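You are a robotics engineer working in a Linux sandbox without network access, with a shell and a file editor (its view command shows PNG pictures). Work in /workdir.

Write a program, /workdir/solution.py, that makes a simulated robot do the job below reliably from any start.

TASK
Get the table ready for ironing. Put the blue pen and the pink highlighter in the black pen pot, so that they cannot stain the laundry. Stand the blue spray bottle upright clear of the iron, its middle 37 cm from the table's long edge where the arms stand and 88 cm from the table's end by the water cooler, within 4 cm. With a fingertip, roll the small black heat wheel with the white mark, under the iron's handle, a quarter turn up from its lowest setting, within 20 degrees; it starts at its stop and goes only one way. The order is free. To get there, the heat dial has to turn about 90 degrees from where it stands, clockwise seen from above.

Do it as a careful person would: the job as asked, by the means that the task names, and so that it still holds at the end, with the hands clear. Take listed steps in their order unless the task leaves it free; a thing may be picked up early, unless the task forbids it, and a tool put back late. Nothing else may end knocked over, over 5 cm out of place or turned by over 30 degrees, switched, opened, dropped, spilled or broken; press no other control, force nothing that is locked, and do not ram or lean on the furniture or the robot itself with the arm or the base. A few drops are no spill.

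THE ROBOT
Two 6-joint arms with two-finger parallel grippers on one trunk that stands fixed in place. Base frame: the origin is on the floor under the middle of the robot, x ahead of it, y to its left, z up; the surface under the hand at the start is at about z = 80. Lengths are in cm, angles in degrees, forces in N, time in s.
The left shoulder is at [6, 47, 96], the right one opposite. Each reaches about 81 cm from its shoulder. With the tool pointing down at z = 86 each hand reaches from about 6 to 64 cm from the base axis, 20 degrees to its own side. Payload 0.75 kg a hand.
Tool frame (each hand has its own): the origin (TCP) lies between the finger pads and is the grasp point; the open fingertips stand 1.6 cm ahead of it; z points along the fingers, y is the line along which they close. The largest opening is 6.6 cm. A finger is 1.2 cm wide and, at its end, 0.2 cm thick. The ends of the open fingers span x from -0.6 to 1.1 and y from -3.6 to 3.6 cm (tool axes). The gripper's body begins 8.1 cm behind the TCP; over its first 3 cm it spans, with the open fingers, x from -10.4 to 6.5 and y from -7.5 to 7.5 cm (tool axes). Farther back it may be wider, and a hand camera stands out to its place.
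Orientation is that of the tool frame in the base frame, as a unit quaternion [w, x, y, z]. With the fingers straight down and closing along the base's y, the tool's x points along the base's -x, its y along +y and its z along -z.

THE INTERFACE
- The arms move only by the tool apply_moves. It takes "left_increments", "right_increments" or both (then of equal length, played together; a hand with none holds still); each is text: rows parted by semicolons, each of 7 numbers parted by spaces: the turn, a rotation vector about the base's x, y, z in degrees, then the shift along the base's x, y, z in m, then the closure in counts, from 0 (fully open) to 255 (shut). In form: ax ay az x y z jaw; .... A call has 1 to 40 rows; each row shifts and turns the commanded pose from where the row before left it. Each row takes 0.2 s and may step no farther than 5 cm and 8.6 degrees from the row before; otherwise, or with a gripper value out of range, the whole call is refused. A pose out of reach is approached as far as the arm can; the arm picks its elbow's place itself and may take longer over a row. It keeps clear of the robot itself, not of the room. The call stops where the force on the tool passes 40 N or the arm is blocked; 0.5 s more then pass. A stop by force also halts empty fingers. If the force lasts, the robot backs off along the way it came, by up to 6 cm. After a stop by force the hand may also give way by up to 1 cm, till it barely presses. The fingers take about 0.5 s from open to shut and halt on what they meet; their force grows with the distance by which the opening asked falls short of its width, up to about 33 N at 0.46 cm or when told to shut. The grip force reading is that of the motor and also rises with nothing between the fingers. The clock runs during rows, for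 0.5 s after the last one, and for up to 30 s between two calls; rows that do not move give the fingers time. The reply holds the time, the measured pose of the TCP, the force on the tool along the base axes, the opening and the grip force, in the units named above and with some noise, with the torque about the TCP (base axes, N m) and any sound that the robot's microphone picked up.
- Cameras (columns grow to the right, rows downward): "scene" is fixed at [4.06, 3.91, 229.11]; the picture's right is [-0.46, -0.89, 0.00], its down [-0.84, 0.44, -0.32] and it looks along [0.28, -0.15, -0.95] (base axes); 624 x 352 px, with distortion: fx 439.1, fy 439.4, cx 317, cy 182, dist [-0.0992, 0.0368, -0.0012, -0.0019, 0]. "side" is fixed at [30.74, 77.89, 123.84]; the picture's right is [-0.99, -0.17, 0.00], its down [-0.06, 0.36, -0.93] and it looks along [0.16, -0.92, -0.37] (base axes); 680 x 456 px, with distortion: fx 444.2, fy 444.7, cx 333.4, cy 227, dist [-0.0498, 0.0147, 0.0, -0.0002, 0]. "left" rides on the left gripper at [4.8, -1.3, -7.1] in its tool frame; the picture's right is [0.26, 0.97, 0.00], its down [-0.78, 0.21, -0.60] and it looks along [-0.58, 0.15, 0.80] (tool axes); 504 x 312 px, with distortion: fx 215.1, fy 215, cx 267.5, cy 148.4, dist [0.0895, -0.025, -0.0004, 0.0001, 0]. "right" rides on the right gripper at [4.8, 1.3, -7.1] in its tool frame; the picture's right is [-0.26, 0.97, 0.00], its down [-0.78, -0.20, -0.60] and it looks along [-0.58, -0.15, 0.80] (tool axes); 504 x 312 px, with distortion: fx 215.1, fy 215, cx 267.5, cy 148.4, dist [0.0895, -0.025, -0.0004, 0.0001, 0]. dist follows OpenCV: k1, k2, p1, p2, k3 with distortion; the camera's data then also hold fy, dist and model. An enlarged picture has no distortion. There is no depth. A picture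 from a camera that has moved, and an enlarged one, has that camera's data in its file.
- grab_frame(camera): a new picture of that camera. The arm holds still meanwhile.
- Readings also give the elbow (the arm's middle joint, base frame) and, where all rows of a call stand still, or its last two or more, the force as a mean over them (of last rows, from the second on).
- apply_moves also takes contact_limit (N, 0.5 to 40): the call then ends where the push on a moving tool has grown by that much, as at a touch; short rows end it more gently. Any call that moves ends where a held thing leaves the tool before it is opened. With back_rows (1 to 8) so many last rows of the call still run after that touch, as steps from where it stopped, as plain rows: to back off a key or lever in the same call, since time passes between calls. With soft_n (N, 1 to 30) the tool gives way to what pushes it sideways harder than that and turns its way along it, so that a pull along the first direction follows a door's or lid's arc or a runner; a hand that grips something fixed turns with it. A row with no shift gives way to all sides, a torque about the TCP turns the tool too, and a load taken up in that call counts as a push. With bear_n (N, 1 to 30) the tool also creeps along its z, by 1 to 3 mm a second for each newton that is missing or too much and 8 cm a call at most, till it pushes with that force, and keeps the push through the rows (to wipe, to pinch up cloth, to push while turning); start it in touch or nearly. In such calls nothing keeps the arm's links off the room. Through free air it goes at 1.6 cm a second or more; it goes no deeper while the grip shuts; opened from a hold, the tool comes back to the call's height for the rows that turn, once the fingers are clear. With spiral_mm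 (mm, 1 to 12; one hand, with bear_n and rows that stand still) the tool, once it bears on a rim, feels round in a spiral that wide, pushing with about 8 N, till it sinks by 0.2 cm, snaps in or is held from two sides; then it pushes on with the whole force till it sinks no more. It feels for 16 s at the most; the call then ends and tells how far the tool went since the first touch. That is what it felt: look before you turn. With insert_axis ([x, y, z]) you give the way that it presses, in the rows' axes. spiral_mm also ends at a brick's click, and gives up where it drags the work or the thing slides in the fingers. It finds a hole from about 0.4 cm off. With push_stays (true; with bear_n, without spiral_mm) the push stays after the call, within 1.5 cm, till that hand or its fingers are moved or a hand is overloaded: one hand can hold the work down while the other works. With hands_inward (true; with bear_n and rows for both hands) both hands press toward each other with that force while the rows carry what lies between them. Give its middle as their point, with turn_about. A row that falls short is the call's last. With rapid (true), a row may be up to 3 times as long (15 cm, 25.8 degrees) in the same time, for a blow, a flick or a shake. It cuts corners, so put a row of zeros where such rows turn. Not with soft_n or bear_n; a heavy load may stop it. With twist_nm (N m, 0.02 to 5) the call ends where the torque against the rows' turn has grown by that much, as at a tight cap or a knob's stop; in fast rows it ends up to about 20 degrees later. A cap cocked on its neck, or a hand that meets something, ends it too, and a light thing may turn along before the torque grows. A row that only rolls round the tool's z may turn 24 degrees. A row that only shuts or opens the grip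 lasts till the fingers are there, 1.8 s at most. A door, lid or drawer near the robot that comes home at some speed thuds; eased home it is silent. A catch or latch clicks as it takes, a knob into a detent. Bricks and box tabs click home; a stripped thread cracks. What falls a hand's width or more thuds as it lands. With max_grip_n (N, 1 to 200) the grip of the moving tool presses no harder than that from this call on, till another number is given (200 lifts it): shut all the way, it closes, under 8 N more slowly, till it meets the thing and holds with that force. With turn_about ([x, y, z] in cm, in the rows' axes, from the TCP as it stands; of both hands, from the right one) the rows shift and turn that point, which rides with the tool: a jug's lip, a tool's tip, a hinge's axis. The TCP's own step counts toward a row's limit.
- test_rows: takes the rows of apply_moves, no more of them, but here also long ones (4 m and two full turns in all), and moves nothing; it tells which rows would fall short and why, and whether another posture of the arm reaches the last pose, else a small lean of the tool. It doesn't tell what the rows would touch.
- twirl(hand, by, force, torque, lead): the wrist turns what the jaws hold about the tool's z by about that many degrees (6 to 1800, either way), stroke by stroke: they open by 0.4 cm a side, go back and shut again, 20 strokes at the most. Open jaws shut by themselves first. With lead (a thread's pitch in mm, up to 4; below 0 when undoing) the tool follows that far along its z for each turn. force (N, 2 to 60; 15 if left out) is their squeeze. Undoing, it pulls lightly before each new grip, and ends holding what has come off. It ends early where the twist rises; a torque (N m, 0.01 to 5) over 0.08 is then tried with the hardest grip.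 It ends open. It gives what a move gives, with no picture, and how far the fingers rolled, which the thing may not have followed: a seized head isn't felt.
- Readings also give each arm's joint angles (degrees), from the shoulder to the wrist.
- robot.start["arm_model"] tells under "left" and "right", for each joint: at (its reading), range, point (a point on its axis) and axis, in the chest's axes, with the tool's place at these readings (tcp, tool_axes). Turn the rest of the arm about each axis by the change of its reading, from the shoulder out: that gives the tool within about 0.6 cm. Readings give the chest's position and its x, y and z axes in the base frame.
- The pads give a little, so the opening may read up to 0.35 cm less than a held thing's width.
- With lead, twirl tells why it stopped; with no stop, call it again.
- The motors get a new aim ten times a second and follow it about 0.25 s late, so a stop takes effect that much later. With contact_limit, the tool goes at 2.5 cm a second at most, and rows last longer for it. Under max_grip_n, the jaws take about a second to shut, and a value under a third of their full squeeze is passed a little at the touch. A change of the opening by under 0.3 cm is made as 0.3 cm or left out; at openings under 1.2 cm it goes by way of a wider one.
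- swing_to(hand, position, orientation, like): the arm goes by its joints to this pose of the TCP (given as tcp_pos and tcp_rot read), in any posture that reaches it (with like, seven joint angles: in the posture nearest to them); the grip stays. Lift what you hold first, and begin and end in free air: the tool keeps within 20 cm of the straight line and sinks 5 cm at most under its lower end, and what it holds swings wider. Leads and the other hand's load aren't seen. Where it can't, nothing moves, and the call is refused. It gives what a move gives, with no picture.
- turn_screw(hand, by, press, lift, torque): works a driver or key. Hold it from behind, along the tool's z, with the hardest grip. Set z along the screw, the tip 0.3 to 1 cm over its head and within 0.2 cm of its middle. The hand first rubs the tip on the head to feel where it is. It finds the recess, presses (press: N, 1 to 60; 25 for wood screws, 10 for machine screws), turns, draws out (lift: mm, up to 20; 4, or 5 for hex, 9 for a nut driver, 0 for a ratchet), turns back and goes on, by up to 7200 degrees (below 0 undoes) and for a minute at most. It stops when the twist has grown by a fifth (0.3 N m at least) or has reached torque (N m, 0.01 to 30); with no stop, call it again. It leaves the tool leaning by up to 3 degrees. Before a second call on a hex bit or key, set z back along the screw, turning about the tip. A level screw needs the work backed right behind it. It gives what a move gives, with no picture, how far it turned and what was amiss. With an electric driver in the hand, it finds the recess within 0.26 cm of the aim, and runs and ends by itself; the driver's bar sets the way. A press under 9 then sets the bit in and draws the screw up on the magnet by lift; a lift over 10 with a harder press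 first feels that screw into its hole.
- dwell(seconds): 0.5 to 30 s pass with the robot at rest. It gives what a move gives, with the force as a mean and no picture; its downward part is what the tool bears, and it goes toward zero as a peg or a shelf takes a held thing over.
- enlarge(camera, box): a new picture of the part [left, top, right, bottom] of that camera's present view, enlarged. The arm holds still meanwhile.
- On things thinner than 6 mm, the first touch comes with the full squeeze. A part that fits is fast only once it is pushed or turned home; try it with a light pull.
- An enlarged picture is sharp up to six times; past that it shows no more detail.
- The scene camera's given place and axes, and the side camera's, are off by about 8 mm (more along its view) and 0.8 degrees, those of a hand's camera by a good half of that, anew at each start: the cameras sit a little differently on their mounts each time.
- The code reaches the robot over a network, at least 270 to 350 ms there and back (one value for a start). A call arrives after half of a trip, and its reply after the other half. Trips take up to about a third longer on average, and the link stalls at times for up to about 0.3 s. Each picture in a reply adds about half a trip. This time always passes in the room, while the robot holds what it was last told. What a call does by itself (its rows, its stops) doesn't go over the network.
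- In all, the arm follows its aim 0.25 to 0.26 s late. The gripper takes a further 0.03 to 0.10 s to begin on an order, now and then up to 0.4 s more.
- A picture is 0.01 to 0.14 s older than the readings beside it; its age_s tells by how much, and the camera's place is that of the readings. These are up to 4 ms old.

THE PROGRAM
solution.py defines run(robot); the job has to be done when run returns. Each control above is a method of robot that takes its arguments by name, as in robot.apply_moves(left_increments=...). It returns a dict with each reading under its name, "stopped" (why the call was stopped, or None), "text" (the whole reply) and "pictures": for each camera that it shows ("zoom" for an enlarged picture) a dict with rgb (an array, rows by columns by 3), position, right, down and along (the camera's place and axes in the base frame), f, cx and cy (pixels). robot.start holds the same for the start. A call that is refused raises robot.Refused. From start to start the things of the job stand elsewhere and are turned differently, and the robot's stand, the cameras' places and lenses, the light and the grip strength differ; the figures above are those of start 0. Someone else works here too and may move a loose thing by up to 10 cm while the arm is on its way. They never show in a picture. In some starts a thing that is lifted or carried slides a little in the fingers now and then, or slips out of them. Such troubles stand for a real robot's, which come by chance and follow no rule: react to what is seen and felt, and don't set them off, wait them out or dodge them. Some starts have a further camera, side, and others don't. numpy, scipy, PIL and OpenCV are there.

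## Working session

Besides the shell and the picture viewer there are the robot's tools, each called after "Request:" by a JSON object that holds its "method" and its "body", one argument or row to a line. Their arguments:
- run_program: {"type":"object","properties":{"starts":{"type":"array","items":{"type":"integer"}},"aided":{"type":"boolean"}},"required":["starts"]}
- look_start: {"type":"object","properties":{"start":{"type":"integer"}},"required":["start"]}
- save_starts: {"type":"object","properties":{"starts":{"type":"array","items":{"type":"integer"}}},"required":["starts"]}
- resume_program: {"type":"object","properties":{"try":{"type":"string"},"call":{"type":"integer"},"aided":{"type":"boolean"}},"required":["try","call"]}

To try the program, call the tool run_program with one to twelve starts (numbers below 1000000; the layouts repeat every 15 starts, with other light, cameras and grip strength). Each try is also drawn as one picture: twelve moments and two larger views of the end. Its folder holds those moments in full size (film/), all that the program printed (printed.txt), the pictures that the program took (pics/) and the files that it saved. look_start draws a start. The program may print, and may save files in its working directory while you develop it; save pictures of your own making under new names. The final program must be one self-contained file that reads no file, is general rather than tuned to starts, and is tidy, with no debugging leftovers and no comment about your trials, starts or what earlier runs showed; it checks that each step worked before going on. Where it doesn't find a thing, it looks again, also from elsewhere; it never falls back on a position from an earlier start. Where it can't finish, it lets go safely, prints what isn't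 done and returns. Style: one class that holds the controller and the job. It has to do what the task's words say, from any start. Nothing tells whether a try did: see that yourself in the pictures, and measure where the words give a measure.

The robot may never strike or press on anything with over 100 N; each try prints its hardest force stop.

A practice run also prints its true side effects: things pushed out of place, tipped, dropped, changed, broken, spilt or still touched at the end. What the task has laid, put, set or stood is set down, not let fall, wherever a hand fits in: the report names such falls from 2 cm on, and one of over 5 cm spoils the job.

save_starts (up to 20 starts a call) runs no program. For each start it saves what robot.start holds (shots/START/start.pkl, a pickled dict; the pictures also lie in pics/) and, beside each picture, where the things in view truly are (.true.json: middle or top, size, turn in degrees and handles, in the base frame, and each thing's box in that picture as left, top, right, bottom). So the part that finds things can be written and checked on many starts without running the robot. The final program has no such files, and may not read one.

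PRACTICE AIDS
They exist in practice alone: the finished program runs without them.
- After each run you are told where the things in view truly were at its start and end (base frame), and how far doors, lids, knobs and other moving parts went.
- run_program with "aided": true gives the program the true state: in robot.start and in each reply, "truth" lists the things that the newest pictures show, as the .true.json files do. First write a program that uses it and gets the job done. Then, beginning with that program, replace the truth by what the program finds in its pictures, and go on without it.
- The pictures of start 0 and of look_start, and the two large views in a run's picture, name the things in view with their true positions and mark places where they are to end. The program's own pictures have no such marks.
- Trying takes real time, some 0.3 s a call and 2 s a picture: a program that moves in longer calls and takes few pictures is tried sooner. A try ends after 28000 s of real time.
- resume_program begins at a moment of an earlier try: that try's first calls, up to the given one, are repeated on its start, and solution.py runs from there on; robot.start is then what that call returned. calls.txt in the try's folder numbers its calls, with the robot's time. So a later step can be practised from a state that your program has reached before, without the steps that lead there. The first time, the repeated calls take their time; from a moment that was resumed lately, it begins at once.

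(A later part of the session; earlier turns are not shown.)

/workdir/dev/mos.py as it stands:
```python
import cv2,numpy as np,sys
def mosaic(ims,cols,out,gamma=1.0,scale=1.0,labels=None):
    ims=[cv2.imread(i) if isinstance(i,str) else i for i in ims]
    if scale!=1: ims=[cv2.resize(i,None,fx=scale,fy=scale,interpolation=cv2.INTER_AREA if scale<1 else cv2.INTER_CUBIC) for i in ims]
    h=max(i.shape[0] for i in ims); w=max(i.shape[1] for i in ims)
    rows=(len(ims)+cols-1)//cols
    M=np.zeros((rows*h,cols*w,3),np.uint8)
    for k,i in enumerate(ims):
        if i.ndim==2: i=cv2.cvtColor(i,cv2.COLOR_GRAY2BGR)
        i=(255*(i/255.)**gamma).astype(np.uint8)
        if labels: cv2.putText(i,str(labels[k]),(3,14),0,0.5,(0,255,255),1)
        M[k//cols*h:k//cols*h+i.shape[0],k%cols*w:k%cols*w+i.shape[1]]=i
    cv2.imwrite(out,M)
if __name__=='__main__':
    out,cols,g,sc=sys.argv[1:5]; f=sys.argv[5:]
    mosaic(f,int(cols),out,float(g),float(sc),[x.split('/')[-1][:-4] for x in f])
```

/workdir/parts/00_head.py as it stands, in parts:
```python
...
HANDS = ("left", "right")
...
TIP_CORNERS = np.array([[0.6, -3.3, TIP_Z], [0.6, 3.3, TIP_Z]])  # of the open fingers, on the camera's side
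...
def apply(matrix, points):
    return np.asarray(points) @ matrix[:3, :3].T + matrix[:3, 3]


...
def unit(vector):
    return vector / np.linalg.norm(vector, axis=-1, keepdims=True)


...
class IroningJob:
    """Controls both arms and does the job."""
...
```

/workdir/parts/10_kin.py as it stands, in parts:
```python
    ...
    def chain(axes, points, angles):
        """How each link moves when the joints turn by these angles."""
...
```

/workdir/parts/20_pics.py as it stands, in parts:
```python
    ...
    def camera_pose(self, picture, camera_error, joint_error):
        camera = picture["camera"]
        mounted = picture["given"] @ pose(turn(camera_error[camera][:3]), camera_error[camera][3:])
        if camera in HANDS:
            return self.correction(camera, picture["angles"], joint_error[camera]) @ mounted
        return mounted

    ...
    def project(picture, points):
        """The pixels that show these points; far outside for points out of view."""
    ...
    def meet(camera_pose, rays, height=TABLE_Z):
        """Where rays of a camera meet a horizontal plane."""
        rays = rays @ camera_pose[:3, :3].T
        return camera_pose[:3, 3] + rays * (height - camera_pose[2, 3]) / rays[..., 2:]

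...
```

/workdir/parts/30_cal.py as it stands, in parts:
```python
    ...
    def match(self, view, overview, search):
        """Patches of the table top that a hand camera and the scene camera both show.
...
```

Request:
{"method": "run_program", "body": {
  "starts": [0,1,3,5,6,7,8,9,10,11,12,14],
  "aided": true
}}

```text
start 0: the program ran to its end; ended at 172 s after 74 calls; force stops 0; side effects: none; picture: runs/007_start0/film.png
truly, at the start (base frame, cm): heat dial middle [69.0, -21.0, 86.3], turned to 0.0 degrees (shut 0.0, open 210.0); pen middle [40.1, 27.9, 80.5], turned -149.0 degrees; pen pot middle [44.5, 16.5, 84.9], turned 171.0 degrees; highlighter middle [44.7, -4.3, 80.8], turned 91.0 degrees; blue spray bottle middle [51.0, -5.0, 86.9], turned -90.0 degrees; packing table top [84.0, 17.0, 80.0], turned -90.0 degrees; strip of tape middle [36.5, -79.8, 80.0], turned -90.0 degrees; trigger middle [51.0, -1.5, 94.3], turned to -0.0 degrees (shut 0.0, open 20.0); strip of tape middle [42.5, -79.8, 80.0], turned -90.0 degrees; spray head middle [51.0, -3.9, 89.5], turned -90.0 degrees; strip of tape middle [48.5, -79.8, 80.0], turned -90.0 degrees; creased handkerchief middle [65.8, -61.3, 80.1], its own corners [[51.8, -48.6, 80.1], [52.7, -73.4, 80.2], [78.2, -73.1, 80.1], [77.3, -48.2, 80.1]], 100% lying open
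truly, at the end (base frame, cm): heat dial middle [69.0, -21.0, 86.3], turned to 0.0 degrees (shut 0.0, open 210.0); pen middle [40.1, 27.9, 80.5], turned -149.0 degrees; pen pot middle [44.5, 16.5, 84.9], turned 171.0 degrees; highlighter middle [44.7, -4.3, 80.8], turned 91.0 degrees; blue spray bottle middle [51.0, -5.0, 86.9], turned -90.0 degrees; packing table top [84.0, 17.0, 80.0], turned -90.0 degrees; black iron middle [69.0, -23.4, 87.0], turned 90.0 degrees; spray head middle [51.0, -3.9, 89.5], turned -90.0 degrees; trigger middle [51.0, -1.5, 94.3], turned to -0.0 degrees (shut 0.0, open 20.0); yellow iron cord middle [91.8, -38.4, 81.0]; pack of narrow bags middle [83.8, 1.9, 80.9], its own corners [[58.3, 21.2, 80.2], [61.5, -4.1, 80.8], [111.0, -13.9, 80.4], [112.3, -0.7, 80.6]], 100% lying open; iron rest middle [99.2, -21.0, 80.4], turned 14.0 degrees; creased handkerchief middle [65.8, -61.3, 80.1], its own corners [[51.8, -48.6, 80.1], [52.7, -73.4, 80.2], [78.2, -73.1, 80.1], [77.3, -48.2, 80.1]], 100% lying open; pack of wide bags middle [93.1, 11.2, 80.7], its own corners [[70.3, 22.8, 80.5], [69.8, 0.2, 80.4], [114.5, -0.3, 84.2], [114.7, 22.2, 84.1]], 100% lying open
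truly, parts that move: heat dial turns from 0 (shut) to 210 (open) degrees: 0 at the start, 0 to 0 on the way, 0 at the end; trigger turns from 0 (shut) to 20 (open) degrees: -0 at the start, -0 to -0 on the way, -0 at the end

start 1: the program ran to its end; ended at 210 s after 92 calls; force stops 0; side effects: none; picture: runs/007_start1/film.png
truly, at the start (base frame, cm): heat dial middle [69.0, -31.0, 86.3], turned to 0.0 degrees (shut 0.0, open 210.0); pen middle [38.6, 15.6, 80.5], turned -73.0 degrees; pen pot middle [46.0, -3.5, 84.9], turned 37.0 degrees; highlighter middle [33.5, -22.8, 80.8], turned 52.0 degrees; blue spray bottle middle [51.0, -15.0, 86.9], turned -90.0 degrees; packing table top [84.0, 7.0, 80.0], turned -90.0 degrees; trigger middle [51.0, -11.5, 94.3], turned to -0.0 degrees (shut 0.0, open 20.0); spray head middle [51.0, -13.9, 89.5], turned -90.0 degrees; strip of tape middle [36.5, -89.8, 80.0], turned -90.0 degrees; strip of tape middle [42.5, -89.8, 80.0], turned -90.0 degrees; strip of tape middle [48.5, -89.8, 80.0], turned -90.0 degrees
truly, at the end (base frame, cm): heat dial middle [69.0, -31.0, 86.3], turned to 0.0 degrees (shut 0.0, open 210.0); pen middle [38.6, 15.6, 80.5], turned -73.0 degrees; pen pot middle [46.0, -3.5, 84.9], turned 37.0 degrees; highlighter middle [33.5, -22.8, 80.8], turned 52.0 degrees; blue spray bottle middle [51.0, -15.0, 86.9], turned -90.0 degrees; packing table top [84.0, 7.0, 80.0], turned -90.0 degrees; black iron middle [69.0, -33.3, 87.0], turned 90.0 degrees; spray head middle [51.0, -13.9, 89.5], turned -90.0 degrees; trigger middle [51.0, -11.5, 94.3], turned to -0.0 degrees (shut 0.0, open 20.0); pack of narrow bags middle [83.8, -8.1, 80.9], its own corners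 [[58.3, 11.2, 80.2], [61.5, -14.1, 80.8], [111.0, -23.9, 80.4], [112.3, -10.7, 80.6]], 100% lying open; yellow iron cord middle [91.8, -48.4, 81.0]; iron rest middle [99.2, -31.0, 80.4], turned 14.0 degrees; creased handkerchief middle [65.8, -71.3, 80.1], its own corners [[51.8, -58.6, 80.1], [52.8, -83.4, 80.2], [78.2, -83.1, 80.1], [77.3, -58.2, 80.1]], 100% lying open; pack of wide bags middle [93.1, 1.2, 80.7], its own corners [[70.3, 12.8, 80.5], [69.8, -9.8, 80.4], [114.5, -10.3, 84.2], [114.7, 12.2, 84.1]], 100% lying open
truly, parts that move: heat dial turns from 0 (shut) to 210 (open) degrees: 0 at the start, 0 to 0 on the way, 0 at the end; trigger turns from 0 (shut) to 20 (open) degrees: -0 at the start, -0 to -0 on the way, -0 at the end

start 3: the program ran to its end; ended at 184 s after 79 calls; force stops 0; side effects: none; picture: runs/007_start3/film.png
truly, at the start (base frame, cm): heat dial middle [69.0, -21.0, 86.3], turned to 0.0 degrees (shut 0.0, open 210.0); pen middle [48.5, 29.4, 80.5], turned 98.0 degrees; pen pot middle [45.2, 15.0, 84.9], turned -173.0 degrees; highlighter middle [42.8, -30.4, 80.8], turned 5.0 degrees; blue spray bottle middle [51.0, -5.0, 86.9], turned -90.0 degrees; packing table top [84.0, 17.0, 80.0], turned -90.0 degrees; strip of tape middle [36.5, -79.8, 80.0], turned -90.0 degrees; trigger middle [51.0, -1.5, 94.3], turned to -0.0 degrees (shut 0.0, open 20.0); strip of tape middle [42.5, -79.8, 80.0], turned -90.0 degrees; spray head middle [51.0, -3.9, 89.5], turned -90.0 degrees; strip of tape middle [48.5, -79.8, 80.0], turned -90.0 degrees
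truly, at the end (base frame, cm): heat dial middle [69.0, -21.0, 86.3], turned to 0.0 degrees (shut 0.0, open 210.0); pen middle [48.5, 29.4, 80.5], turned 98.0 degrees; pen pot middle [45.2, 15.0, 84.9], turned -173.0 degrees; highlighter middle [42.8, -30.4, 80.8], turned 5.0 degrees; blue spray bottle middle [51.0, -5.0, 86.9], turned -90.0 degrees; packing table top [84.0, 17.0, 80.0], turned -90.0 degrees; black iron middle [69.0, -23.3, 87.0], turned 90.0 degrees; spray head middle [51.0, -3.9, 89.5], turned -90.0 degrees; trigger middle [51.0, -1.5, 94.3], turned to -0.0 degrees (shut 0.0, open 20.0); yellow iron cord middle [91.8, -38.4, 81.0]; pack of narrow bags middle [83.8, 1.9, 80.9], its own corners [[58.3, 21.2, 80.2], [61.5, -4.1, 80.8], [111.0, -13.9, 80.4], [112.3, -0.7, 80.6]], 100% lying open; iron rest middle [99.2, -21.0, 80.4], turned 14.0 degrees; creased handkerchief middle [65.8, -61.3, 80.1], its own corners [[51.8, -48.6, 80.1], [52.8, -73.4, 80.2], [78.2, -73.1, 80.1], [77.3, -48.2, 80.1]], 100% lying open; pack of wide bags middle [93.1, 11.2, 80.7], its own corners [[70.3, 22.8, 80.5], [69.8, 0.2, 80.4], [114.5, -0.3, 84.2], [114.7, 22.2, 84.1]], 100% lying open
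truly, parts that move: heat dial turns from 0 (shut) to 210 (open) degrees: 0 at the start, 0 to 0 on the way, 0 at the end; trigger turns from 0 (shut) to 20 (open) degrees: -0 at the start, -0 to -0 on the way, -0 at the end

start 5: the program ran to its end; ended at 192 s after 84 calls; force stops 0; side effects: none; picture: runs/007_start5/film.png
truly, at the start (base frame, cm): heat dial middle [74.0, -26.0, 86.3], turned to 0.0 degrees (shut 0.0, open 210.0); pen middle [37.7, 16.8, 80.5], turned 22.0 degrees; pen pot middle [48.1, 4.1, 84.9], turned -78.0 degrees; highlighter middle [40.7, -25.3, 80.8], turned 51.0 degrees; blue spray bottle middle [56.0, -10.0, 86.9], turned -90.0 degrees; packing table top [89.0, 12.0, 80.0], turned -90.0 degrees; strip of tape middle [41.5, -84.8, 80.0], turned -90.0 degrees; strip of tape middle [47.5, -84.8, 80.0], turned -90.0 degrees; trigger middle [56.0, -6.5, 94.3], turned to -0.0 degrees (shut 0.0, open 20.0); spray head middle [56.0, -8.9, 89.5], turned -90.0 degrees; strip of tape middle [53.5, -84.8, 80.0], turned -90.0 degrees
truly, at the end (base frame, cm): heat dial middle [74.0, -26.0, 86.3], turned to 0.0 degrees (shut 0.0, open 210.0); pen middle [37.7, 16.8, 80.5], turned 22.0 degrees; pen pot middle [48.1, 4.1, 84.9], turned -78.0 degrees; highlighter middle [40.7, -25.3, 80.8], turned 51.0 degrees; blue spray bottle middle [56.0, -10.0, 86.9], turned -90.0 degrees; packing table top [89.0, 12.0, 80.0], turned -90.0 degrees; black iron middle [74.0, -28.3, 87.0], turned 90.0 degrees; spray head middle [56.0, -8.9, 89.5], turned -90.0 degrees; trigger middle [56.0, -6.5, 94.3], turned to -0.0 degrees (shut 0.0, open 20.0); yellow iron cord middle [96.8, -43.4, 81.0]; pack of narrow bags middle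 [88.8, -3.1, 80.9], its own corners [[63.3, 16.2, 80.2], [66.5, -9.1, 80.8], [116.0, -18.9, 80.4], [117.3, -5.7, 80.6]], 100% lying open; iron rest middle [104.2, -26.0, 80.4], turned 14.0 degrees; creased handkerchief middle [70.8, -66.3, 80.1], its own corners [[56.8, -53.6, 80.1], [57.8, -78.4, 80.2], [83.2, -78.1, 80.1], [82.3, -53.2, 80.1]], 100% lying open; pack of wide bags middle [98.1, 6.2, 80.7], its own corners [[75.3, 17.8, 80.5], [74.8, -4.8, 80.4], [119.5, -5.3, 84.2], [119.7, 17.2, 84.1]], 100% lying open
truly, parts that move: heat dial turns from 0 (shut) to 210 (open) degrees: 0 at the start, 0 to 0 on the way, 0 at the end; trigger turns from 0 (shut) to 20 (open) degrees: -0 at the start, -0 to -0 on the way, -0 at the end

start 6: the program ran to its end; ended at 192 s after 79 calls; force stops 0; side effects: none; picture: runs/007_start6/film.png
truly, at the start (base frame, cm): heat dial middle [74.0, -21.0, 86.3], turned to 0.0 degrees (shut 0.0, open 210.0); pen middle [42.1, 24.8, 80.5], turned -168.0 degrees; pen pot middle [42.8, 14.1, 84.9], turned 65.0 degrees; highlighter middle [41.6, -9.4, 80.8], turned 13.0 degrees; blue spray bottle middle [56.0, -5.0, 86.9], turned -90.0 degrees; packing table top [89.0, 17.0, 80.0], turned -90.0 degrees; strip of tape middle [41.5, -79.8, 80.0], turned -90.0 degrees; strip of tape middle [47.5, -79.8, 80.0], turned -90.0 degrees; trigger middle [56.0, -1.5, 94.3], turned to -0.0 degrees (shut 0.0, open 20.0); strip of tape middle [53.5, -79.8, 80.0], turned -90.0 degrees; spray head middle [56.0, -3.9, 89.5], turned -90.0 degrees
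truly, at the end (base frame, cm): heat dial middle [74.0, -21.0, 86.3], turned to 0.0 degrees (shut 0.0, open 210.0); pen middle [42.1, 24.8, 80.5], turned -168.0 degrees; pen pot middle [42.8, 14.1, 84.9], turned 65.0 degrees; highlighter middle [41.6, -9.4, 80.8], turned 13.0 degrees; blue spray bottle middle [56.0, -5.0, 86.9], turned -90.0 degrees; packing table top [89.0, 17.0, 80.0], turned -90.0 degrees; black iron middle [74.0, -23.4, 87.0], turned 90.0 degrees; spray head middle [56.0, -3.9, 89.5], turned -90.0 degrees; trigger middle [56.0, -1.5, 94.3], turned to -0.0 degrees (shut 0.0, open 20.0); yellow iron cord middle [96.8, -38.4, 81.0]; pack of narrow bags middle [88.8, 1.9, 80.9], its own corners [[63.3, 21.2, 80.2], [66.5, -4.1, 80.8], [116.0, -13.9, 80.4], [117.3, -0.7, 80.6]], 100% lying open; iron rest middle [104.2, -21.0, 80.4], turned 14.0 degrees; creased handkerchief middle [70.8, -61.3, 80.1], its own corners [[56.8, -48.6, 80.1], [57.7, -73.4, 80.2], [83.2, -73.1, 80.1], [82.3, -48.3, 80.1]], 100% lying open; pack of wide bags middle [98.1, 11.2, 80.7], its own corners [[75.3, 22.8, 80.5], [74.8, 0.2, 80.4], [119.5, -0.3, 84.2], [119.7, 22.2, 84.1]], 100% lying open
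truly, parts that move: heat dial turns from 0 (shut) to 210 (open) degrees: 0 at the start, 0 to 0 on the way, 0 at the end; trigger turns from 0 (shut) to 20 (open) degrees: -0 at the start, -0 to -0 on the way, -0 at the end

start 7: the program ran to its end; ended at 211 s after 82 calls; force stops 0; side effects: none; picture: runs/007_start7/film.png
truly, at the start (base frame, cm): heat dial middle [69.0, -31.0, 86.3], turned to 0.0 degrees (shut 0.0, open 210.0); pen middle [37.8, 14.4, 80.5], turned -5.0 degrees; pen pot middle [44.2, -3.4, 84.9], turned -83.0 degrees; highlighter middle [53.3, -31.8, 80.8], turned 97.0 degrees; blue spray bottle middle [51.0, -15.0, 86.9], turned -90.0 degrees; packing table top [84.0, 7.0, 80.0], turned -90.0 degrees; trigger middle [51.0, -11.5, 94.3], turned to -0.0 degrees (shut 0.0, open 20.0); strip of tape middle [36.5, -89.8, 80.0], turned -90.0 degrees; spray head middle [51.0, -13.9, 89.5], turned -90.0 degrees; strip of tape middle [42.5, -89.8, 80.0], turned -90.0 degrees; strip of tape middle [48.5, -89.8, 80.0], turned -90.0 degrees
truly, at the end (base frame, cm): heat dial middle [69.0, -31.0, 86.3], turned to 0.0 degrees (shut 0.0, open 210.0); pen middle [37.8, 14.4, 80.5], turned -5.0 degrees; pen pot middle [44.2, -3.4, 84.9], turned -83.0 degrees; highlighter middle [53.3, -31.8, 80.8], turned 97.0 degrees; blue spray bottle middle [51.0, -15.0, 86.9], turned -90.0 degrees; packing table top [84.0, 7.0, 80.0], turned -90.0 degrees; black iron middle [69.0, -33.4, 87.0], turned 90.0 degrees; spray head middle [51.0, -13.9, 89.5], turned -90.0 degrees; trigger middle [51.0, -11.5, 94.3], turned to -0.0 degrees (shut 0.0, open 20.0); yellow iron cord middle [91.8, -48.4, 81.0]; pack of narrow bags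 middle [83.8, -8.1, 80.9], its own corners [[58.3, 11.2, 80.2], [61.5, -14.1, 80.8], [111.0, -23.9, 80.4], [112.3, -10.7, 80.6]], 100% lying open; iron rest middle [99.2, -31.0, 80.4], turned 14.0 degrees; creased handkerchief middle [65.8, -71.3, 80.1], its own corners [[51.8, -58.6, 80.1], [52.7, -83.4, 80.2], [78.2, -83.1, 80.1], [77.3, -58.2, 80.1]], 100% lying open; pack of wide bags middle [93.1, 1.2, 80.7], its own corners [[70.3, 12.8, 80.5], [69.8, -9.8, 80.4], [114.5, -10.3, 84.2], [114.7, 12.2, 84.1]], 100% lying open
truly, parts that move: heat dial turns from 0 (shut) to 210 (open) degrees: 0 at the start, 0 to 0 on the way, 0 at the end; trigger turns from 0 (shut) to 20 (open) degrees: -0 at the start, -0 to -0 on the way, -0 at the end; cold tap lever turns from 0 (shut) to 28 (open) degrees: -0 at the start, -0 to -0 on the way, -0 at the end

start 8: the program ran to its end; ended at 192 s after 79 calls; force stops 0; side effects: none; picture: runs/007_start8/film.png
truly, at the start (base frame, cm): heat dial middle [69.0, -21.0, 86.3], turned to 0.0 degrees (shut 0.0, open 210.0); pen middle [49.9, 32.4, 80.5], turned -43.0 degrees; pen pot middle [40.9, 12.8, 84.9], turned -137.0 degrees; highlighter middle [42.5, -32.4, 80.8], turned -176.0 degrees; blue spray bottle middle [51.0, -5.0, 86.9], turned -90.0 degrees; packing table top [84.0, 17.0, 80.0], turned -90.0 degrees; strip of tape middle [36.5, -79.8, 80.0], turned -90.0 degrees; strip of tape middle [42.5, -79.8, 80.0], turned -90.0 degrees; trigger middle [51.0, -1.5, 94.3], turned to -0.0 degrees (shut 0.0, open 20.0); spray head middle [51.0, -3.9, 89.5], turned -90.0 degrees; strip of tape middle [48.5, -79.8, 80.0], turned -90.0 degrees
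truly, at the end (base frame, cm): heat dial middle [69.0, -21.0, 86.3], turned to 0.0 degrees (shut 0.0, open 210.0); pen middle [49.9, 32.4, 80.5], turned -43.0 degrees; pen pot middle [40.9, 12.8, 84.9], turned -137.0 degrees; highlighter middle [42.5, -32.4, 80.8], turned -176.0 degrees; blue spray bottle middle [51.0, -5.0, 86.9], turned -90.0 degrees; packing table top [84.0, 17.0, 80.0], turned -90.0 degrees; black iron middle [69.0, -23.4, 87.0], turned 90.0 degrees; spray head middle [51.0, -3.9, 89.5], turned -90.0 degrees; trigger middle [51.0, -1.5, 94.3], turned to -0.0 degrees (shut 0.0, open 20.0); yellow iron cord middle [91.8, -38.4, 81.0]; pack of narrow bags middle [83.8, 1.9, 80.9], its own corners [[58.3, 21.2, 80.2], [61.5, -4.1, 80.8], [111.0, -13.9, 80.4], [112.3, -0.7, 80.6]], 100% lying open; iron rest middle [99.2, -21.0, 80.4], turned 14.0 degrees; creased handkerchief middle [65.8, -61.3, 80.1], its own corners [[51.8, -48.6, 80.1], [52.7, -73.4, 80.2], [78.2, -73.1, 80.1], [77.3, -48.2, 80.1]], 100% lying open; pack of wide bags middle [93.1, 11.2, 80.7], its own corners [[70.3, 22.8, 80.5], [69.8, 0.2, 80.4], [114.5, -0.3, 84.2], [114.7, 22.2, 84.1]], 100% lying open
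truly, parts that move: heat dial turns from 0 (shut) to 210 (open) degrees: 0 at the start, 0 to 0 on the way, 0 at the end; trigger turns from 0 (shut) to 20 (open) degrees: -0 at the start, -0 to -0 on the way, -0 at the end

start 9: the program ran to its end; ended at 190 s after 79 calls; force stops 0; side effects: none; picture: runs/007_start9/film.png
truly, at the start (base frame, cm): heat dial middle [74.0, -21.0, 86.3], turned to 0.0 degrees (shut 0.0, open 210.0); pen middle [47.2, 36.9, 80.5], turned 42.0 degrees; pen pot middle [46.6, 2.4, 84.9], turned 5.0 degrees; highlighter middle [41.7, -26.9, 80.8], turned -30.0 degrees; blue spray bottle middle [56.0, -5.0, 86.9], turned -90.0 degrees; packing table top [89.0, 17.0, 80.0], turned -90.0 degrees; trigger middle [56.0, -1.5, 94.3], turned to -0.0 degrees (shut 0.0, open 20.0); spray head middle [56.0, -3.9, 89.5], turned -90.0 degrees; strip of tape middle [41.5, -79.8, 80.0], turned -90.0 degrees; strip of tape middle [47.5, -79.8, 80.0], turned -90.0 degrees; strip of tape middle [53.5, -79.8, 80.0], turned -90.0 degrees
truly, at the end (base frame, cm): heat dial middle [74.0, -21.0, 86.3], turned to 0.0 degrees (shut 0.0, open 210.0); pen middle [47.2, 36.9, 80.5], turned 42.0 degrees; pen pot middle [46.6, 2.4, 84.9], turned 5.0 degrees; highlighter middle [41.7, -26.9, 80.8], turned -30.0 degrees; blue spray bottle middle [56.0, -5.0, 86.9], turned -90.0 degrees; packing table top [89.0, 17.0, 80.0], turned -90.0 degrees; black iron middle [74.0, -23.3, 87.0], turned 90.0 degrees; spray head middle [56.0, -3.9, 89.5], turned -90.0 degrees; trigger middle [56.0, -1.5, 94.3], turned to -0.0 degrees (shut 0.0, open 20.0); yellow iron cord middle [96.8, -38.4, 81.0]; pack of narrow bags middle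 [88.8, 1.9, 80.9], its own corners [[63.3, 21.2, 80.2], [66.5, -4.1, 80.8], [116.0, -13.9, 80.4], [117.3, -0.7, 80.6]], 100% lying open; iron rest middle [104.2, -21.0, 80.4], turned 14.0 degrees; creased handkerchief middle [70.8, -61.3, 80.1], its own corners [[56.8, -48.6, 80.1], [57.8, -73.4, 80.2], [83.2, -73.1, 80.1], [82.3, -48.2, 80.1]], 100% lying open; pack of wide bags middle [98.1, 11.2, 80.7], its own corners [[75.3, 22.8, 80.5], [74.8, 0.2, 80.4], [119.5, -0.3, 84.2], [119.7, 22.2, 84.1]], 100% lying open
truly, parts that move: heat dial turns from 0 (shut) to 210 (open) degrees: 0 at the start, 0 to 0 on the way, 0 at the end; trigger turns from 0 (shut) to 20 (open) degrees: -0 at the start, -0 to -0 on the way, -0 at the end

start 10: the program ran to its end; ended at 188 s after 80 calls; force stops 0; side effects: none; picture: runs/007_start10/film.png
truly, at the start (base frame, cm): heat dial middle [69.0, -16.0, 86.3], turned to 0.0 degrees (shut 0.0, open 210.0); pen middle [41.4, 21.9, 80.5], turned -171.0 degrees; pen pot middle [40.6, 5.6, 84.9], turned 172.0 degrees; highlighter middle [41.1, -22.3, 80.8], turned 35.0 degrees; blue spray bottle middle [51.0, 0.0, 86.9], turned -90.0 degrees; packing table top [84.0, 22.0, 80.0], turned -90.0 degrees; strip of tape middle [36.5, -74.8, 80.0], turned -90.0 degrees; trigger middle [51.0, 3.5, 94.3], turned to -0.0 degrees (shut 0.0, open 20.0); strip of tape middle [42.5, -74.8, 80.0], turned -90.0 degrees; spray head middle [51.0, 1.1, 89.5], turned -90.0 degrees; strip of tape middle [48.5, -74.8, 80.0], turned -90.0 degrees
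truly, at the end (base frame, cm): heat dial middle [69.0, -16.0, 86.3], turned to 0.0 degrees (shut 0.0, open 210.0); pen middle [41.4, 21.9, 80.5], turned -171.0 degrees; pen pot middle [40.6, 5.6, 84.9], turned 172.0 degrees; highlighter middle [41.1, -22.3, 80.8], turned 35.0 degrees; blue spray bottle middle [51.0, 0.0, 86.9], turned -90.0 degrees; packing table top [84.0, 22.0, 80.0], turned -90.0 degrees; black iron middle [69.0, -18.4, 87.0], turned 90.0 degrees; spray head middle [51.0, 1.1, 89.5], turned -90.0 degrees; trigger middle [51.0, 3.5, 94.3], turned to -0.0 degrees (shut 0.0, open 20.0); yellow iron cord middle [91.8, -33.4, 81.0]; pack of narrow bags middle [83.8, 6.9, 80.9], its own corners [[58.3, 26.2, 80.2], [61.5, 0.9, 80.8], [111.0, -8.9, 80.4], [112.3, 4.3, 80.6]], 100% lying open; iron rest middle [99.2, -16.0, 80.4], turned 14.0 degrees; creased handkerchief middle [65.8, -56.3, 80.1], its own corners [[51.8, -43.6, 80.1], [52.7, -68.4, 80.2], [78.2, -68.1, 80.1], [77.3, -43.2, 80.1]], 100% lying open; pack of wide bags middle [93.1, 16.2, 80.7], its own corners [[70.3, 27.8, 80.5], [69.8, 5.2, 80.4], [114.5, 4.7, 84.2], [114.7, 27.2, 84.1]], 100% lying open
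truly, parts that move: heat dial turns from 0 (shut) to 210 (open) degrees: 0 at the start, 0 to 0 on the way, 0 at the end; trigger turns from 0 (shut) to 20 (open) degrees: -0 at the start, -0 to -0 on the way, -0 at the end

start 11: the program ran to its end; ended at 192 s after 78 calls; force stops 0; side effects: none; picture: runs/007_start11/film.png
truly, at the start (base frame, cm): heat dial middle [69.0, -26.0, 86.3], turned to 0.0 degrees (shut 0.0, open 210.0); pen middle [44.6, 19.0, 80.5], turned -6.0 degrees; pen pot middle [48.6, 9.2, 84.9], turned 148.0 degrees; highlighter middle [34.0, -20.4, 80.8], turned 111.0 degrees; blue spray bottle middle [51.0, -10.0, 86.9], turned -90.0 degrees; packing table top [84.0, 12.0, 80.0], turned -90.0 degrees; trigger middle [51.0, -6.5, 94.3], turned to -0.0 degrees (shut 0.0, open 20.0); spray head middle [51.0, -8.9, 89.5], turned -90.0 degrees; strip of tape middle [36.5, -84.8, 80.0], turned -90.0 degrees; strip of tape middle [42.5, -84.8, 80.0], turned -90.0 degrees; strip of tape middle [48.5, -84.8, 80.0], turned -90.0 degrees
truly, at the end (base frame, cm): heat dial middle [69.0, -26.0, 86.3], turned to 0.0 degrees (shut 0.0, open 210.0); pen middle [44.6, 19.0, 80.5], turned -6.0 degrees; pen pot middle [48.6, 9.2, 84.9], turned 148.0 degrees; highlighter middle [34.0, -20.4, 80.8], turned 111.0 degrees; blue spray bottle middle [51.0, -10.0, 86.9], turned -90.0 degrees; packing table top [84.0, 12.0, 80.0], turned -90.0 degrees; black iron middle [69.0, -28.4, 87.0], turned 90.0 degrees; spray head middle [51.0, -8.9, 89.5], turned -90.0 degrees; trigger middle [51.0, -6.5, 94.3], turned to -0.0 degrees (shut 0.0, open 20.0); yellow iron cord middle [91.8, -43.4, 81.0]; pack of narrow bags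 middle [83.8, -3.1, 80.9], its own corners [[58.3, 16.2, 80.2], [61.5, -9.1, 80.8], [111.0, -18.9, 80.4], [112.3, -5.7, 80.6]], 100% lying open; iron rest middle [99.2, -26.0, 80.4], turned 14.0 degrees; creased handkerchief middle [65.8, -66.3, 80.1], its own corners [[51.8, -53.6, 80.1], [52.7, -78.4, 80.2], [78.2, -78.1, 80.1], [77.3, -53.2, 80.1]], 100% lying open; pack of wide bags middle [93.1, 6.2, 80.7], its own corners [[70.3, 17.8, 80.5], [69.8, -4.8, 80.4], [114.5, -5.3, 84.2], [114.7, 17.2, 84.1]], 100% lying open
truly, parts that move: heat dial turns from 0 (shut) to 210 (open) degrees: 0 at the start, 0 to 0 on the way, 0 at the end; trigger turns from 0 (shut) to 20 (open) degrees: -0 at the start, -0 to -0 on the way, -0 at the end

start 12: the program ran to its end; ended at 191 s after 77 calls; force stops 0; side effects: none; picture: runs/007_start12/film.png
truly, at the start (base frame, cm): heat dial middle [69.0, -16.0, 86.3], turned to 0.0 degrees (shut 0.0, open 210.0); pen middle [43.8, 39.8, 80.5], turned -98.0 degrees; pen pot middle [43.7, 17.8, 84.9], turned -73.0 degrees; highlighter middle [35.6, -17.6, 80.8], turned 159.0 degrees; blue spray bottle middle [51.0, 0.0, 86.9], turned -90.0 degrees; packing table top [84.0, 22.0, 80.0], turned -90.0 degrees; strip of tape middle [36.5, -74.8, 80.0], turned -90.0 degrees; strip of tape middle [42.5, -74.8, 80.0], turned -90.0 degrees; trigger middle [51.0, 3.5, 94.3], turned to -0.0 degrees (shut 0.0, open 20.0); spray head middle [51.0, 1.1, 89.5], turned -90.0 degrees; strip of tape middle [48.5, -74.8, 80.0], turned -90.0 degrees; creased handkerchief middle [65.8, -56.3, 80.1], its own corners [[51.8, -43.6, 80.1], [52.8, -68.4, 80.2], [78.2, -68.1, 80.1], [77.3, -43.2, 80.1]],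 100% lying open
truly, at the end (base frame, cm): heat dial middle [69.0, -16.0, 86.3], turned to 0.0 degrees (shut 0.0, open 210.0); pen middle [43.8, 39.8, 80.5], turned -98.0 degrees; pen pot middle [43.7, 17.8, 84.9], turned -73.0 degrees; highlighter middle [35.6, -17.6, 80.8], turned 159.0 degrees; blue spray bottle middle [51.0, 0.0, 86.9], turned -90.0 degrees; packing table top [84.0, 22.0, 80.0], turned -90.0 degrees; black iron middle [69.0, -18.3, 87.0], turned 90.0 degrees; spray head middle [51.0, 1.1, 89.5], turned -90.0 degrees; trigger middle [51.0, 3.5, 94.3], turned to -0.0 degrees (shut 0.0, open 20.0); yellow iron cord middle [91.8, -33.4, 81.0]; pack of narrow bags middle [83.8, 6.9, 80.9], its own corners [[58.3, 26.2, 80.2], [61.5, 0.9, 80.8], [111.0, -8.9, 80.4], [112.3, 4.3, 80.6]], 100% lying open; iron rest middle [99.2, -16.0, 80.4], turned 14.0 degrees; creased handkerchief middle [65.8, -56.3, 80.1], its own corners [[51.8, -43.6, 80.1], [52.8, -68.4, 80.2], [78.2, -68.1, 80.1], [77.3, -43.2, 80.1]], 100% lying open; pack of wide bags middle [93.1, 16.2, 80.7], its own corners [[70.3, 27.8, 80.5], [69.8, 5.2, 80.4], [114.5, 4.7, 84.2], [114.7, 27.2, 84.1]], 100% lying open
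truly, parts that move: heat dial turns from 0 (shut) to 210 (open) degrees: 0 at the start, 0 to 0 on the way, 0 at the end; trigger turns from 0 (shut) to 20 (open) degrees: -0 at the start, -0 to -0 on the way, -0 at the end

start 14: the program ran to its end; ended at 187 s after 79 calls; force stops 0; side effects: none; picture: runs/007_start14/film.png
truly, at the start (base frame, cm): heat dial middle [69.0, -21.0, 86.3], turned to 0.0 degrees (shut 0.0, open 210.0); pen middle [49.6, 26.9, 80.5], turned 89.0 degrees; pen pot middle [46.2, 12.7, 84.9], turned 161.0 degrees; highlighter middle [34.7, -25.6, 80.8], turned -42.0 degrees; blue spray bottle middle [51.0, -5.0, 86.9], turned -90.0 degrees; packing table top [84.0, 17.0, 80.0], turned -90.0 degrees; strip of tape middle [36.5, -79.8, 80.0], turned -90.0 degrees; strip of tape middle [42.5, -79.8, 80.0], turned -90.0 degrees; trigger middle [51.0, -1.5, 94.3], turned to -0.0 degrees (shut 0.0, open 20.0); spray head middle [51.0, -3.9, 89.5], turned -90.0 degrees; strip of tape middle [48.5, -79.8, 80.0], turned -90.0 degrees
truly, at the end (base frame, cm): heat dial middle [69.0, -21.0, 86.3], turned to 0.0 degrees (shut 0.0, open 210.0); pen middle [49.6, 26.9, 80.5], turned 89.0 degrees; pen pot middle [46.2, 12.7, 84.9], turned 161.0 degrees; highlighter middle [34.7, -25.6, 80.8], turned -42.0 degrees; blue spray bottle middle [51.0, -5.0, 86.9], turned -90.0 degrees; packing table top [84.0, 17.0, 80.0], turned -90.0 degrees; black iron middle [69.0, -23.4, 87.0], turned 90.0 degrees; spray head middle [51.0, -3.9, 89.5], turned -90.0 degrees; trigger middle [51.0, -1.5, 94.3], turned to -0.0 degrees (shut 0.0, open 20.0); yellow iron cord middle [91.8, -38.4, 81.0]; pack of narrow bags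 middle [83.8, 1.9, 80.9], its own corners [[58.3, 21.2, 80.2], [61.5, -4.1, 80.8], [111.0, -13.9, 80.4], [112.3, -0.7, 80.6]], 100% lying open; iron rest middle [99.2, -21.0, 80.4], turned 14.0 degrees; creased handkerchief middle [65.8, -61.3, 80.1], its own corners [[51.8, -48.6, 80.1], [52.7, -73.4, 80.2], [78.2, -73.1, 80.1], [77.3, -48.2, 80.1]], 100% lying open; pack of wide bags middle [93.1, 11.2, 80.7], its own corners [[70.3, 22.8, 80.5], [69.8, 0.2, 80.4], [114.5, -0.3, 84.2], [114.7, 22.2, 84.1]], 100% lying open
truly, parts that move: heat dial turns from 0 (shut) to 210 (open) degrees: 0 at the start, 0 to 0 on the way, 0 at the end; trigger turns from 0 (shut) to 20 (open) degrees: -0 at the start, -0 to -0 on the way, -0 at the end
```

```bash
cd /workdir; cat > dev/lib.py <<'E'
import sys,pickle,time,types,glob,json,os; sys.path.insert(0,'/workdir/dev')
exec(''.join(open(f).read() for f in sorted(glob.glob('/workdir/parts/*.py'))))
from mos import mosaic
np.set_printoptions(precision=2,suppress=True,linewidth=220)
def load(d):
    L=pickle.load(open(d+'/log.pkl','rb'))
    J=IroningJob(types.SimpleNamespace(start=L['log'][0])); J.__dict__.update(L['state']); J.L=L
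    J.T={}
    for r in L['log']:
        for t in r.get('truth',[]): J.T.setdefault(t['name'],t)
    J.got=lambda n:[x[4] for x in L['dbg'] if x[0]==n]
    return J
def runs(p): return sorted(glob.glob('/workdir/runs/'+p+'_start*'),key=lambda d:int(d.split('start')[-1]))
def num(d): return int(d.split('start')[-1])
def bgr(a): return np.ascontiguousarray(np.clip(a,0,255).astype(np.uint8)[...,::-1])
def dots(im,px,col=(0,0,255),r=2,k=1):
    for p in np.reshape(px,(-1,2)): cv2.circle(im,tuple(int(round(v)) for v in (p+.5)*k-.5),r,col,-1)
E
cat > dev/t2.py <<'E'
exec(open('/workdir/dev/lib.py').read())
ims=[]; lab=[]; C=[]
for d in runs('007'):
    J=load(d); print(num(d),'%.2f'%J.got('calibrate')[0],*J.joint_error.values(),J.camera_error['scene'])
    C.append([J.camera_error[h] for h in HANDS])
    for e in J.got('extra')[0]:
        if e[0]=='tips':
            im=bgr(255*(e[1]['rgb']/255)**.7); px=J.project(e[1],apply(e[2],np.r_[TIP_CORNERS,TIP_CORNERS*[-1,1,1]])); dots(im,px,r=1)
            c=px.mean(0).astype(int); s=np.linalg.norm(px[0]-px[1])/6.6
            im=cv2.resize(cv2.getRectSubPix(im,(int(11*s),int(11*s)),(float(c[0]),float(c[1]))),(260,260)); ims.append(im); lab.append(num(d))
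print(np.mean(C,0),np.std(C,0),sep='\n')
mosaic(ims,6,'v/a.png',labels=lab)
E
python dev/t2.py
```

```text
0 0.21 [ 1.24  0.72 -0.87 -1.99 -0.84  1.33] [-0.47  0.46 -0.69  0.26  1.83  1.99] [-0.34  0.29  0.79 -0.01  0.05  0.34]
1 0.17 [-0.16  0.02 -0.15  0.65  0.23  0.28] [ 0.46  0.23 -0.39 -1.89  0.99 -3.23] [-0.9   0.59  0.01  0.05  0.38 -0.2 ]
3 0.18 [ 0.83  0.52 -0.37 -3.66 -0.65  2.44] [ 0.8   0.74 -1.14 -1.21 -0.6   1.24] [ 0.82 -0.18  0.29  0.02 -0.39 -0.28]
5 0.17 [ 0.06  0.47 -0.67  0.56 -1.11  2.44] [-0.7   0.47 -0.47  1.16  1.17 -0.06] [ 0.33  0.42  1.16 -0.   -0.31 -0.17]
6 0.16 [ 0.43  0.69 -0.72 -2.77  2.11  0.17] [ 1.64  0.29 -0.47 -3.58 -0.27 -3.71] [ 0.06 -0.07 -0.27  0.06 -0.37  1.29]
7 0.21 [-2.07  0.68 -0.94  5.34 -0.86 -4.78] [-1.44  0.67 -1.1   4.47 -1.52 -0.59] [ 0.22  0.71 -0.2   0.39 -0.06  0.25]
8 0.20 [-0.42  0.58 -0.71  0.74 -0.47  1.89] [ 0.5   0.86 -1.19 -1.08 -1.33  1.58] [ 0.01  0.4   0.54 -0.02  0.06 -0.12]
9 0.16 [ 0.22  0.68 -0.93  0.11 -0.53  3.  ] [-0.25  0.13 -0.2  -0.41  0.43  2.15] [ 0.45 -0.31  0.65  0.02 -0.03  0.38]
10 0.17 [ 0.13  0.08  0.28  0.56  0.75 -1.71] [-0.37  0.27 -0.3   0.43  1.83 -0.7 ] [ 0.31  0.65 -0.31  0.24 -0.01  0.44]
11 0.18 [-0.01  0.73 -0.68 -0.24  1.97 -0.23] [-0.89  0.43 -0.47  2.94  1.5   0.51] [-0.08  0.63 -0.5   0.42  0.2   0.55]
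12 0.18 [-0.23  0.31 -0.2   0.42  0.08 -5.08] [ 0.74  0.37 -0.81 -1.59  0.25  0.99] [-0.05  0.49  0.48  0.38 -0.08  0.86]
14 0.19 [ 0.54  0.42 -0.3  -1.09 -0.96  0.58] [ 0.24  0.54 -0.98 -1.23  1.57 -0.05] [-0.12 -0.21  0.69 -0.17  0.04  0.19]
[[ 0.1  -0.   -0.06  0.1   0.18  0.32]
 [ 0.02 -0.07  0.1   0.2   0.16 -0.  ]]
[[0.2  0.12 0.16 0.26 0.31 0.61]
 [0.2  0.12 0.17 0.25 0.3  0.55]]
```

View /workdir/v/a.png

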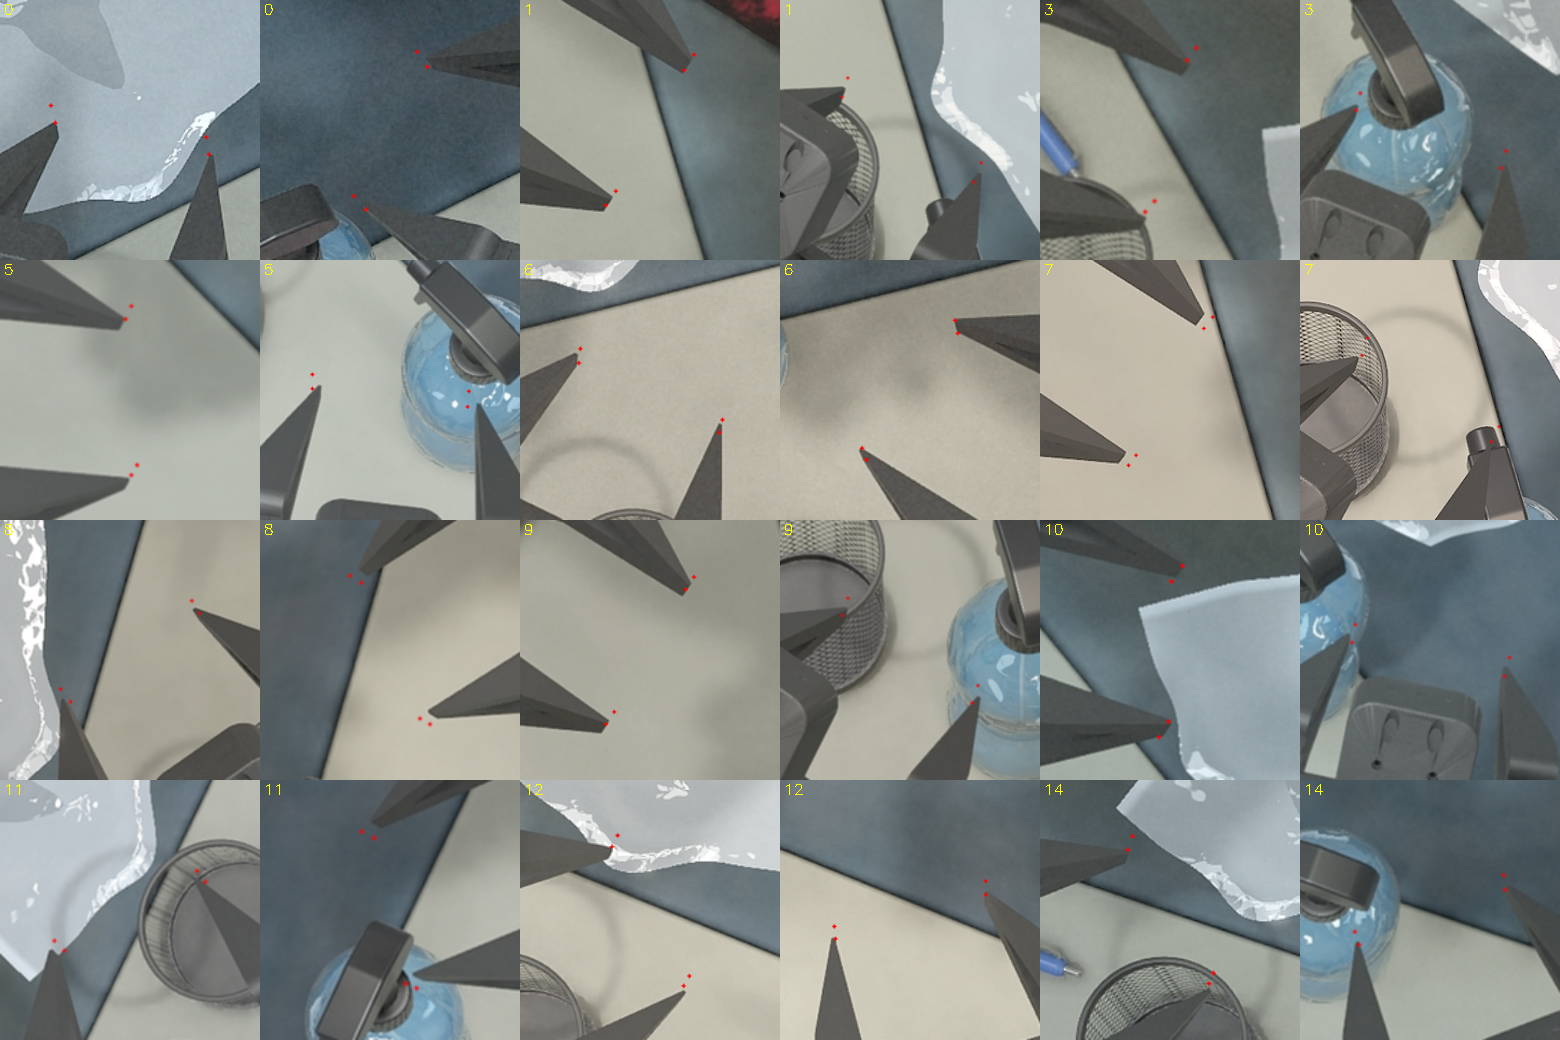

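```bash
cd /workdir; cat > dev/t3.py <<'E'
exec(open('/workdir/dev/lib.py').read())
def torques(J,h,q):
    arm=J.arms[h]; L=J.chain(arm['axes'],arm['points'],q); P=arm['points']
    tcp=arm['tool'][:3,3]
    masses=[(1,.9,(P[1]+P[2])/2),(2,.7,(P[2]+P[4])/2),(4,.3,P[4]*.8+tcp*.2),(5,.6,apply(arm['tool'],[-1.5,0,-11]))]
    t=np.zeros(6)
    for j in range(6):
        a=L[j][:3,:3]@arm['axes'][j]; o=apply(L[j],P[j])
        for k,m,c in masses:
            if k>=j: t[j]+=a@np.cross(apply(L[k],c)-o,[0,0,-9.8*m])/100
    return t
D=[]
for d in runs('007'):
    J=load(d); ov,views=J.got('survey')[0]; tips=dict(zip(HANDS,J.got('find_fingertips')))
    V=[v for h in HANDS for v in views[h]]+[e[1] for e in J.got('extra')[0] if e[0] in('pen','highlighter')]
    out=[]
    for v in V:
        h=v['camera']; v['pose']=J.camera_pose(v,J.camera_error,J.joint_error); v['clear']=~J.finger_mask[h]
        m=J.match(v,ov,1.25)
        if len(m[0])<10: continue
        P=J.meet(ov[0]['pose'],m[1])-(np.array(J.T['packing table']['top'])-[84,17,80])
        v=dict(v); v.pop('rgb'); v.pop('clear'); out.append((v,m,P,torques(J,h,v['angles'])))
    o=dict(ov[0]); o.pop('rgb')
    D.append(dict(n=num(d),arms=J.arms,mounts=J.mounts,ce=J.camera_error,je=J.joint_error,o=o,tips=tips,views=out))
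pickle.dump(D,open('v/cal.pkl','wb'))
# residual map
im=np.full((900,1500,3),255,np.uint8)
for e in D:
    for v,m,P,t in e['views']:
        a=IroningJob.meet(v['pose'],m[0]); b=IroningJob.meet(e['o']['pose'],m[1]); out=unit(a-v['pose'][:3,3]); tan=np.linalg.norm(out[:,:2],axis=1)/-out[:,2]
        hgt=((a-b)[:,:2]*unit(out[:,:2])).sum(1)/np.maximum(tan,.5)
        for p,z,w,tt in zip(P,hgt,m[2],tan):
            if np.linalg.norm(w)>.3 and tt>.5: cv2.circle(im,(int(800-p[1]*10),int(1050-p[0]*10)),2,tuple(int(c) for c in np.clip([128-z*250,128-abs(z)*100,128+z*250],0,255)),-1)
cv2.imwrite('v/a.png',im)
for v,m,P,t in D[0]['views']: print(v['camera'],v['angles'].round(),t,len(P))
E
python dev/t3.py
```

```text
left [30. -0. 83.  0. 97.  0.] [ 0.    4.88  3.73  0.    0.09 -0.  ] 182
left [40. 22. 59. -1. 94. 75.] [0.   7.12 3.7  0.09 0.07 0.01] 136
left [ 26.  23.  75.  -4.  30. 164.] [0.   7.53 4.1  0.05 0.46 0.02] 222
left [ 36.   3.  84.  -3.  86. -78.] [ 0.    5.32  3.77 -0.06  0.1  -0.01] 124
left [  39.   11.   84.    3.   42. -163.] [ 0.    6.38  4.05 -0.05  0.38 -0.02] 167
left [  20.   26.   65.    0.   39. -161.] [ 0.    7.86  4.11 -0.03  0.44 -0.02] 199
right [30.  0. 82.  0. 98.  1.] [ 0.    4.93  3.73 -0.    0.09  0.  ] 150
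right [40. 22. 59. -1. 95. 75.] [0.   7.11 3.7  0.1  0.07 0.01] 103
right [ 26.  22.  75.  -4.  30. 164.] [0.   7.5  4.1  0.05 0.46 0.02] 151
right [ 36.   4.  84.  -2.  86. -78.] [ 0.    5.37  3.76 -0.06  0.09 -0.01] 126
right [  39.   10.   84.    4.   42. -164.] [ 0.    6.33  4.05 -0.06  0.39 -0.02] 163
right [  20.   27.   64.    0.   39. -161.] [ 0.    7.9   4.12 -0.03  0.44 -0.02] 149
left [36.  2. 88.  1. 92. 67.] [ 0.    5.1   3.68  0.07  0.01 -0.  ] 129
left [30.  4. 89.  2. 88. 62.] [ 0.    5.3   3.7   0.05  0.03 -0.  ] 110
```

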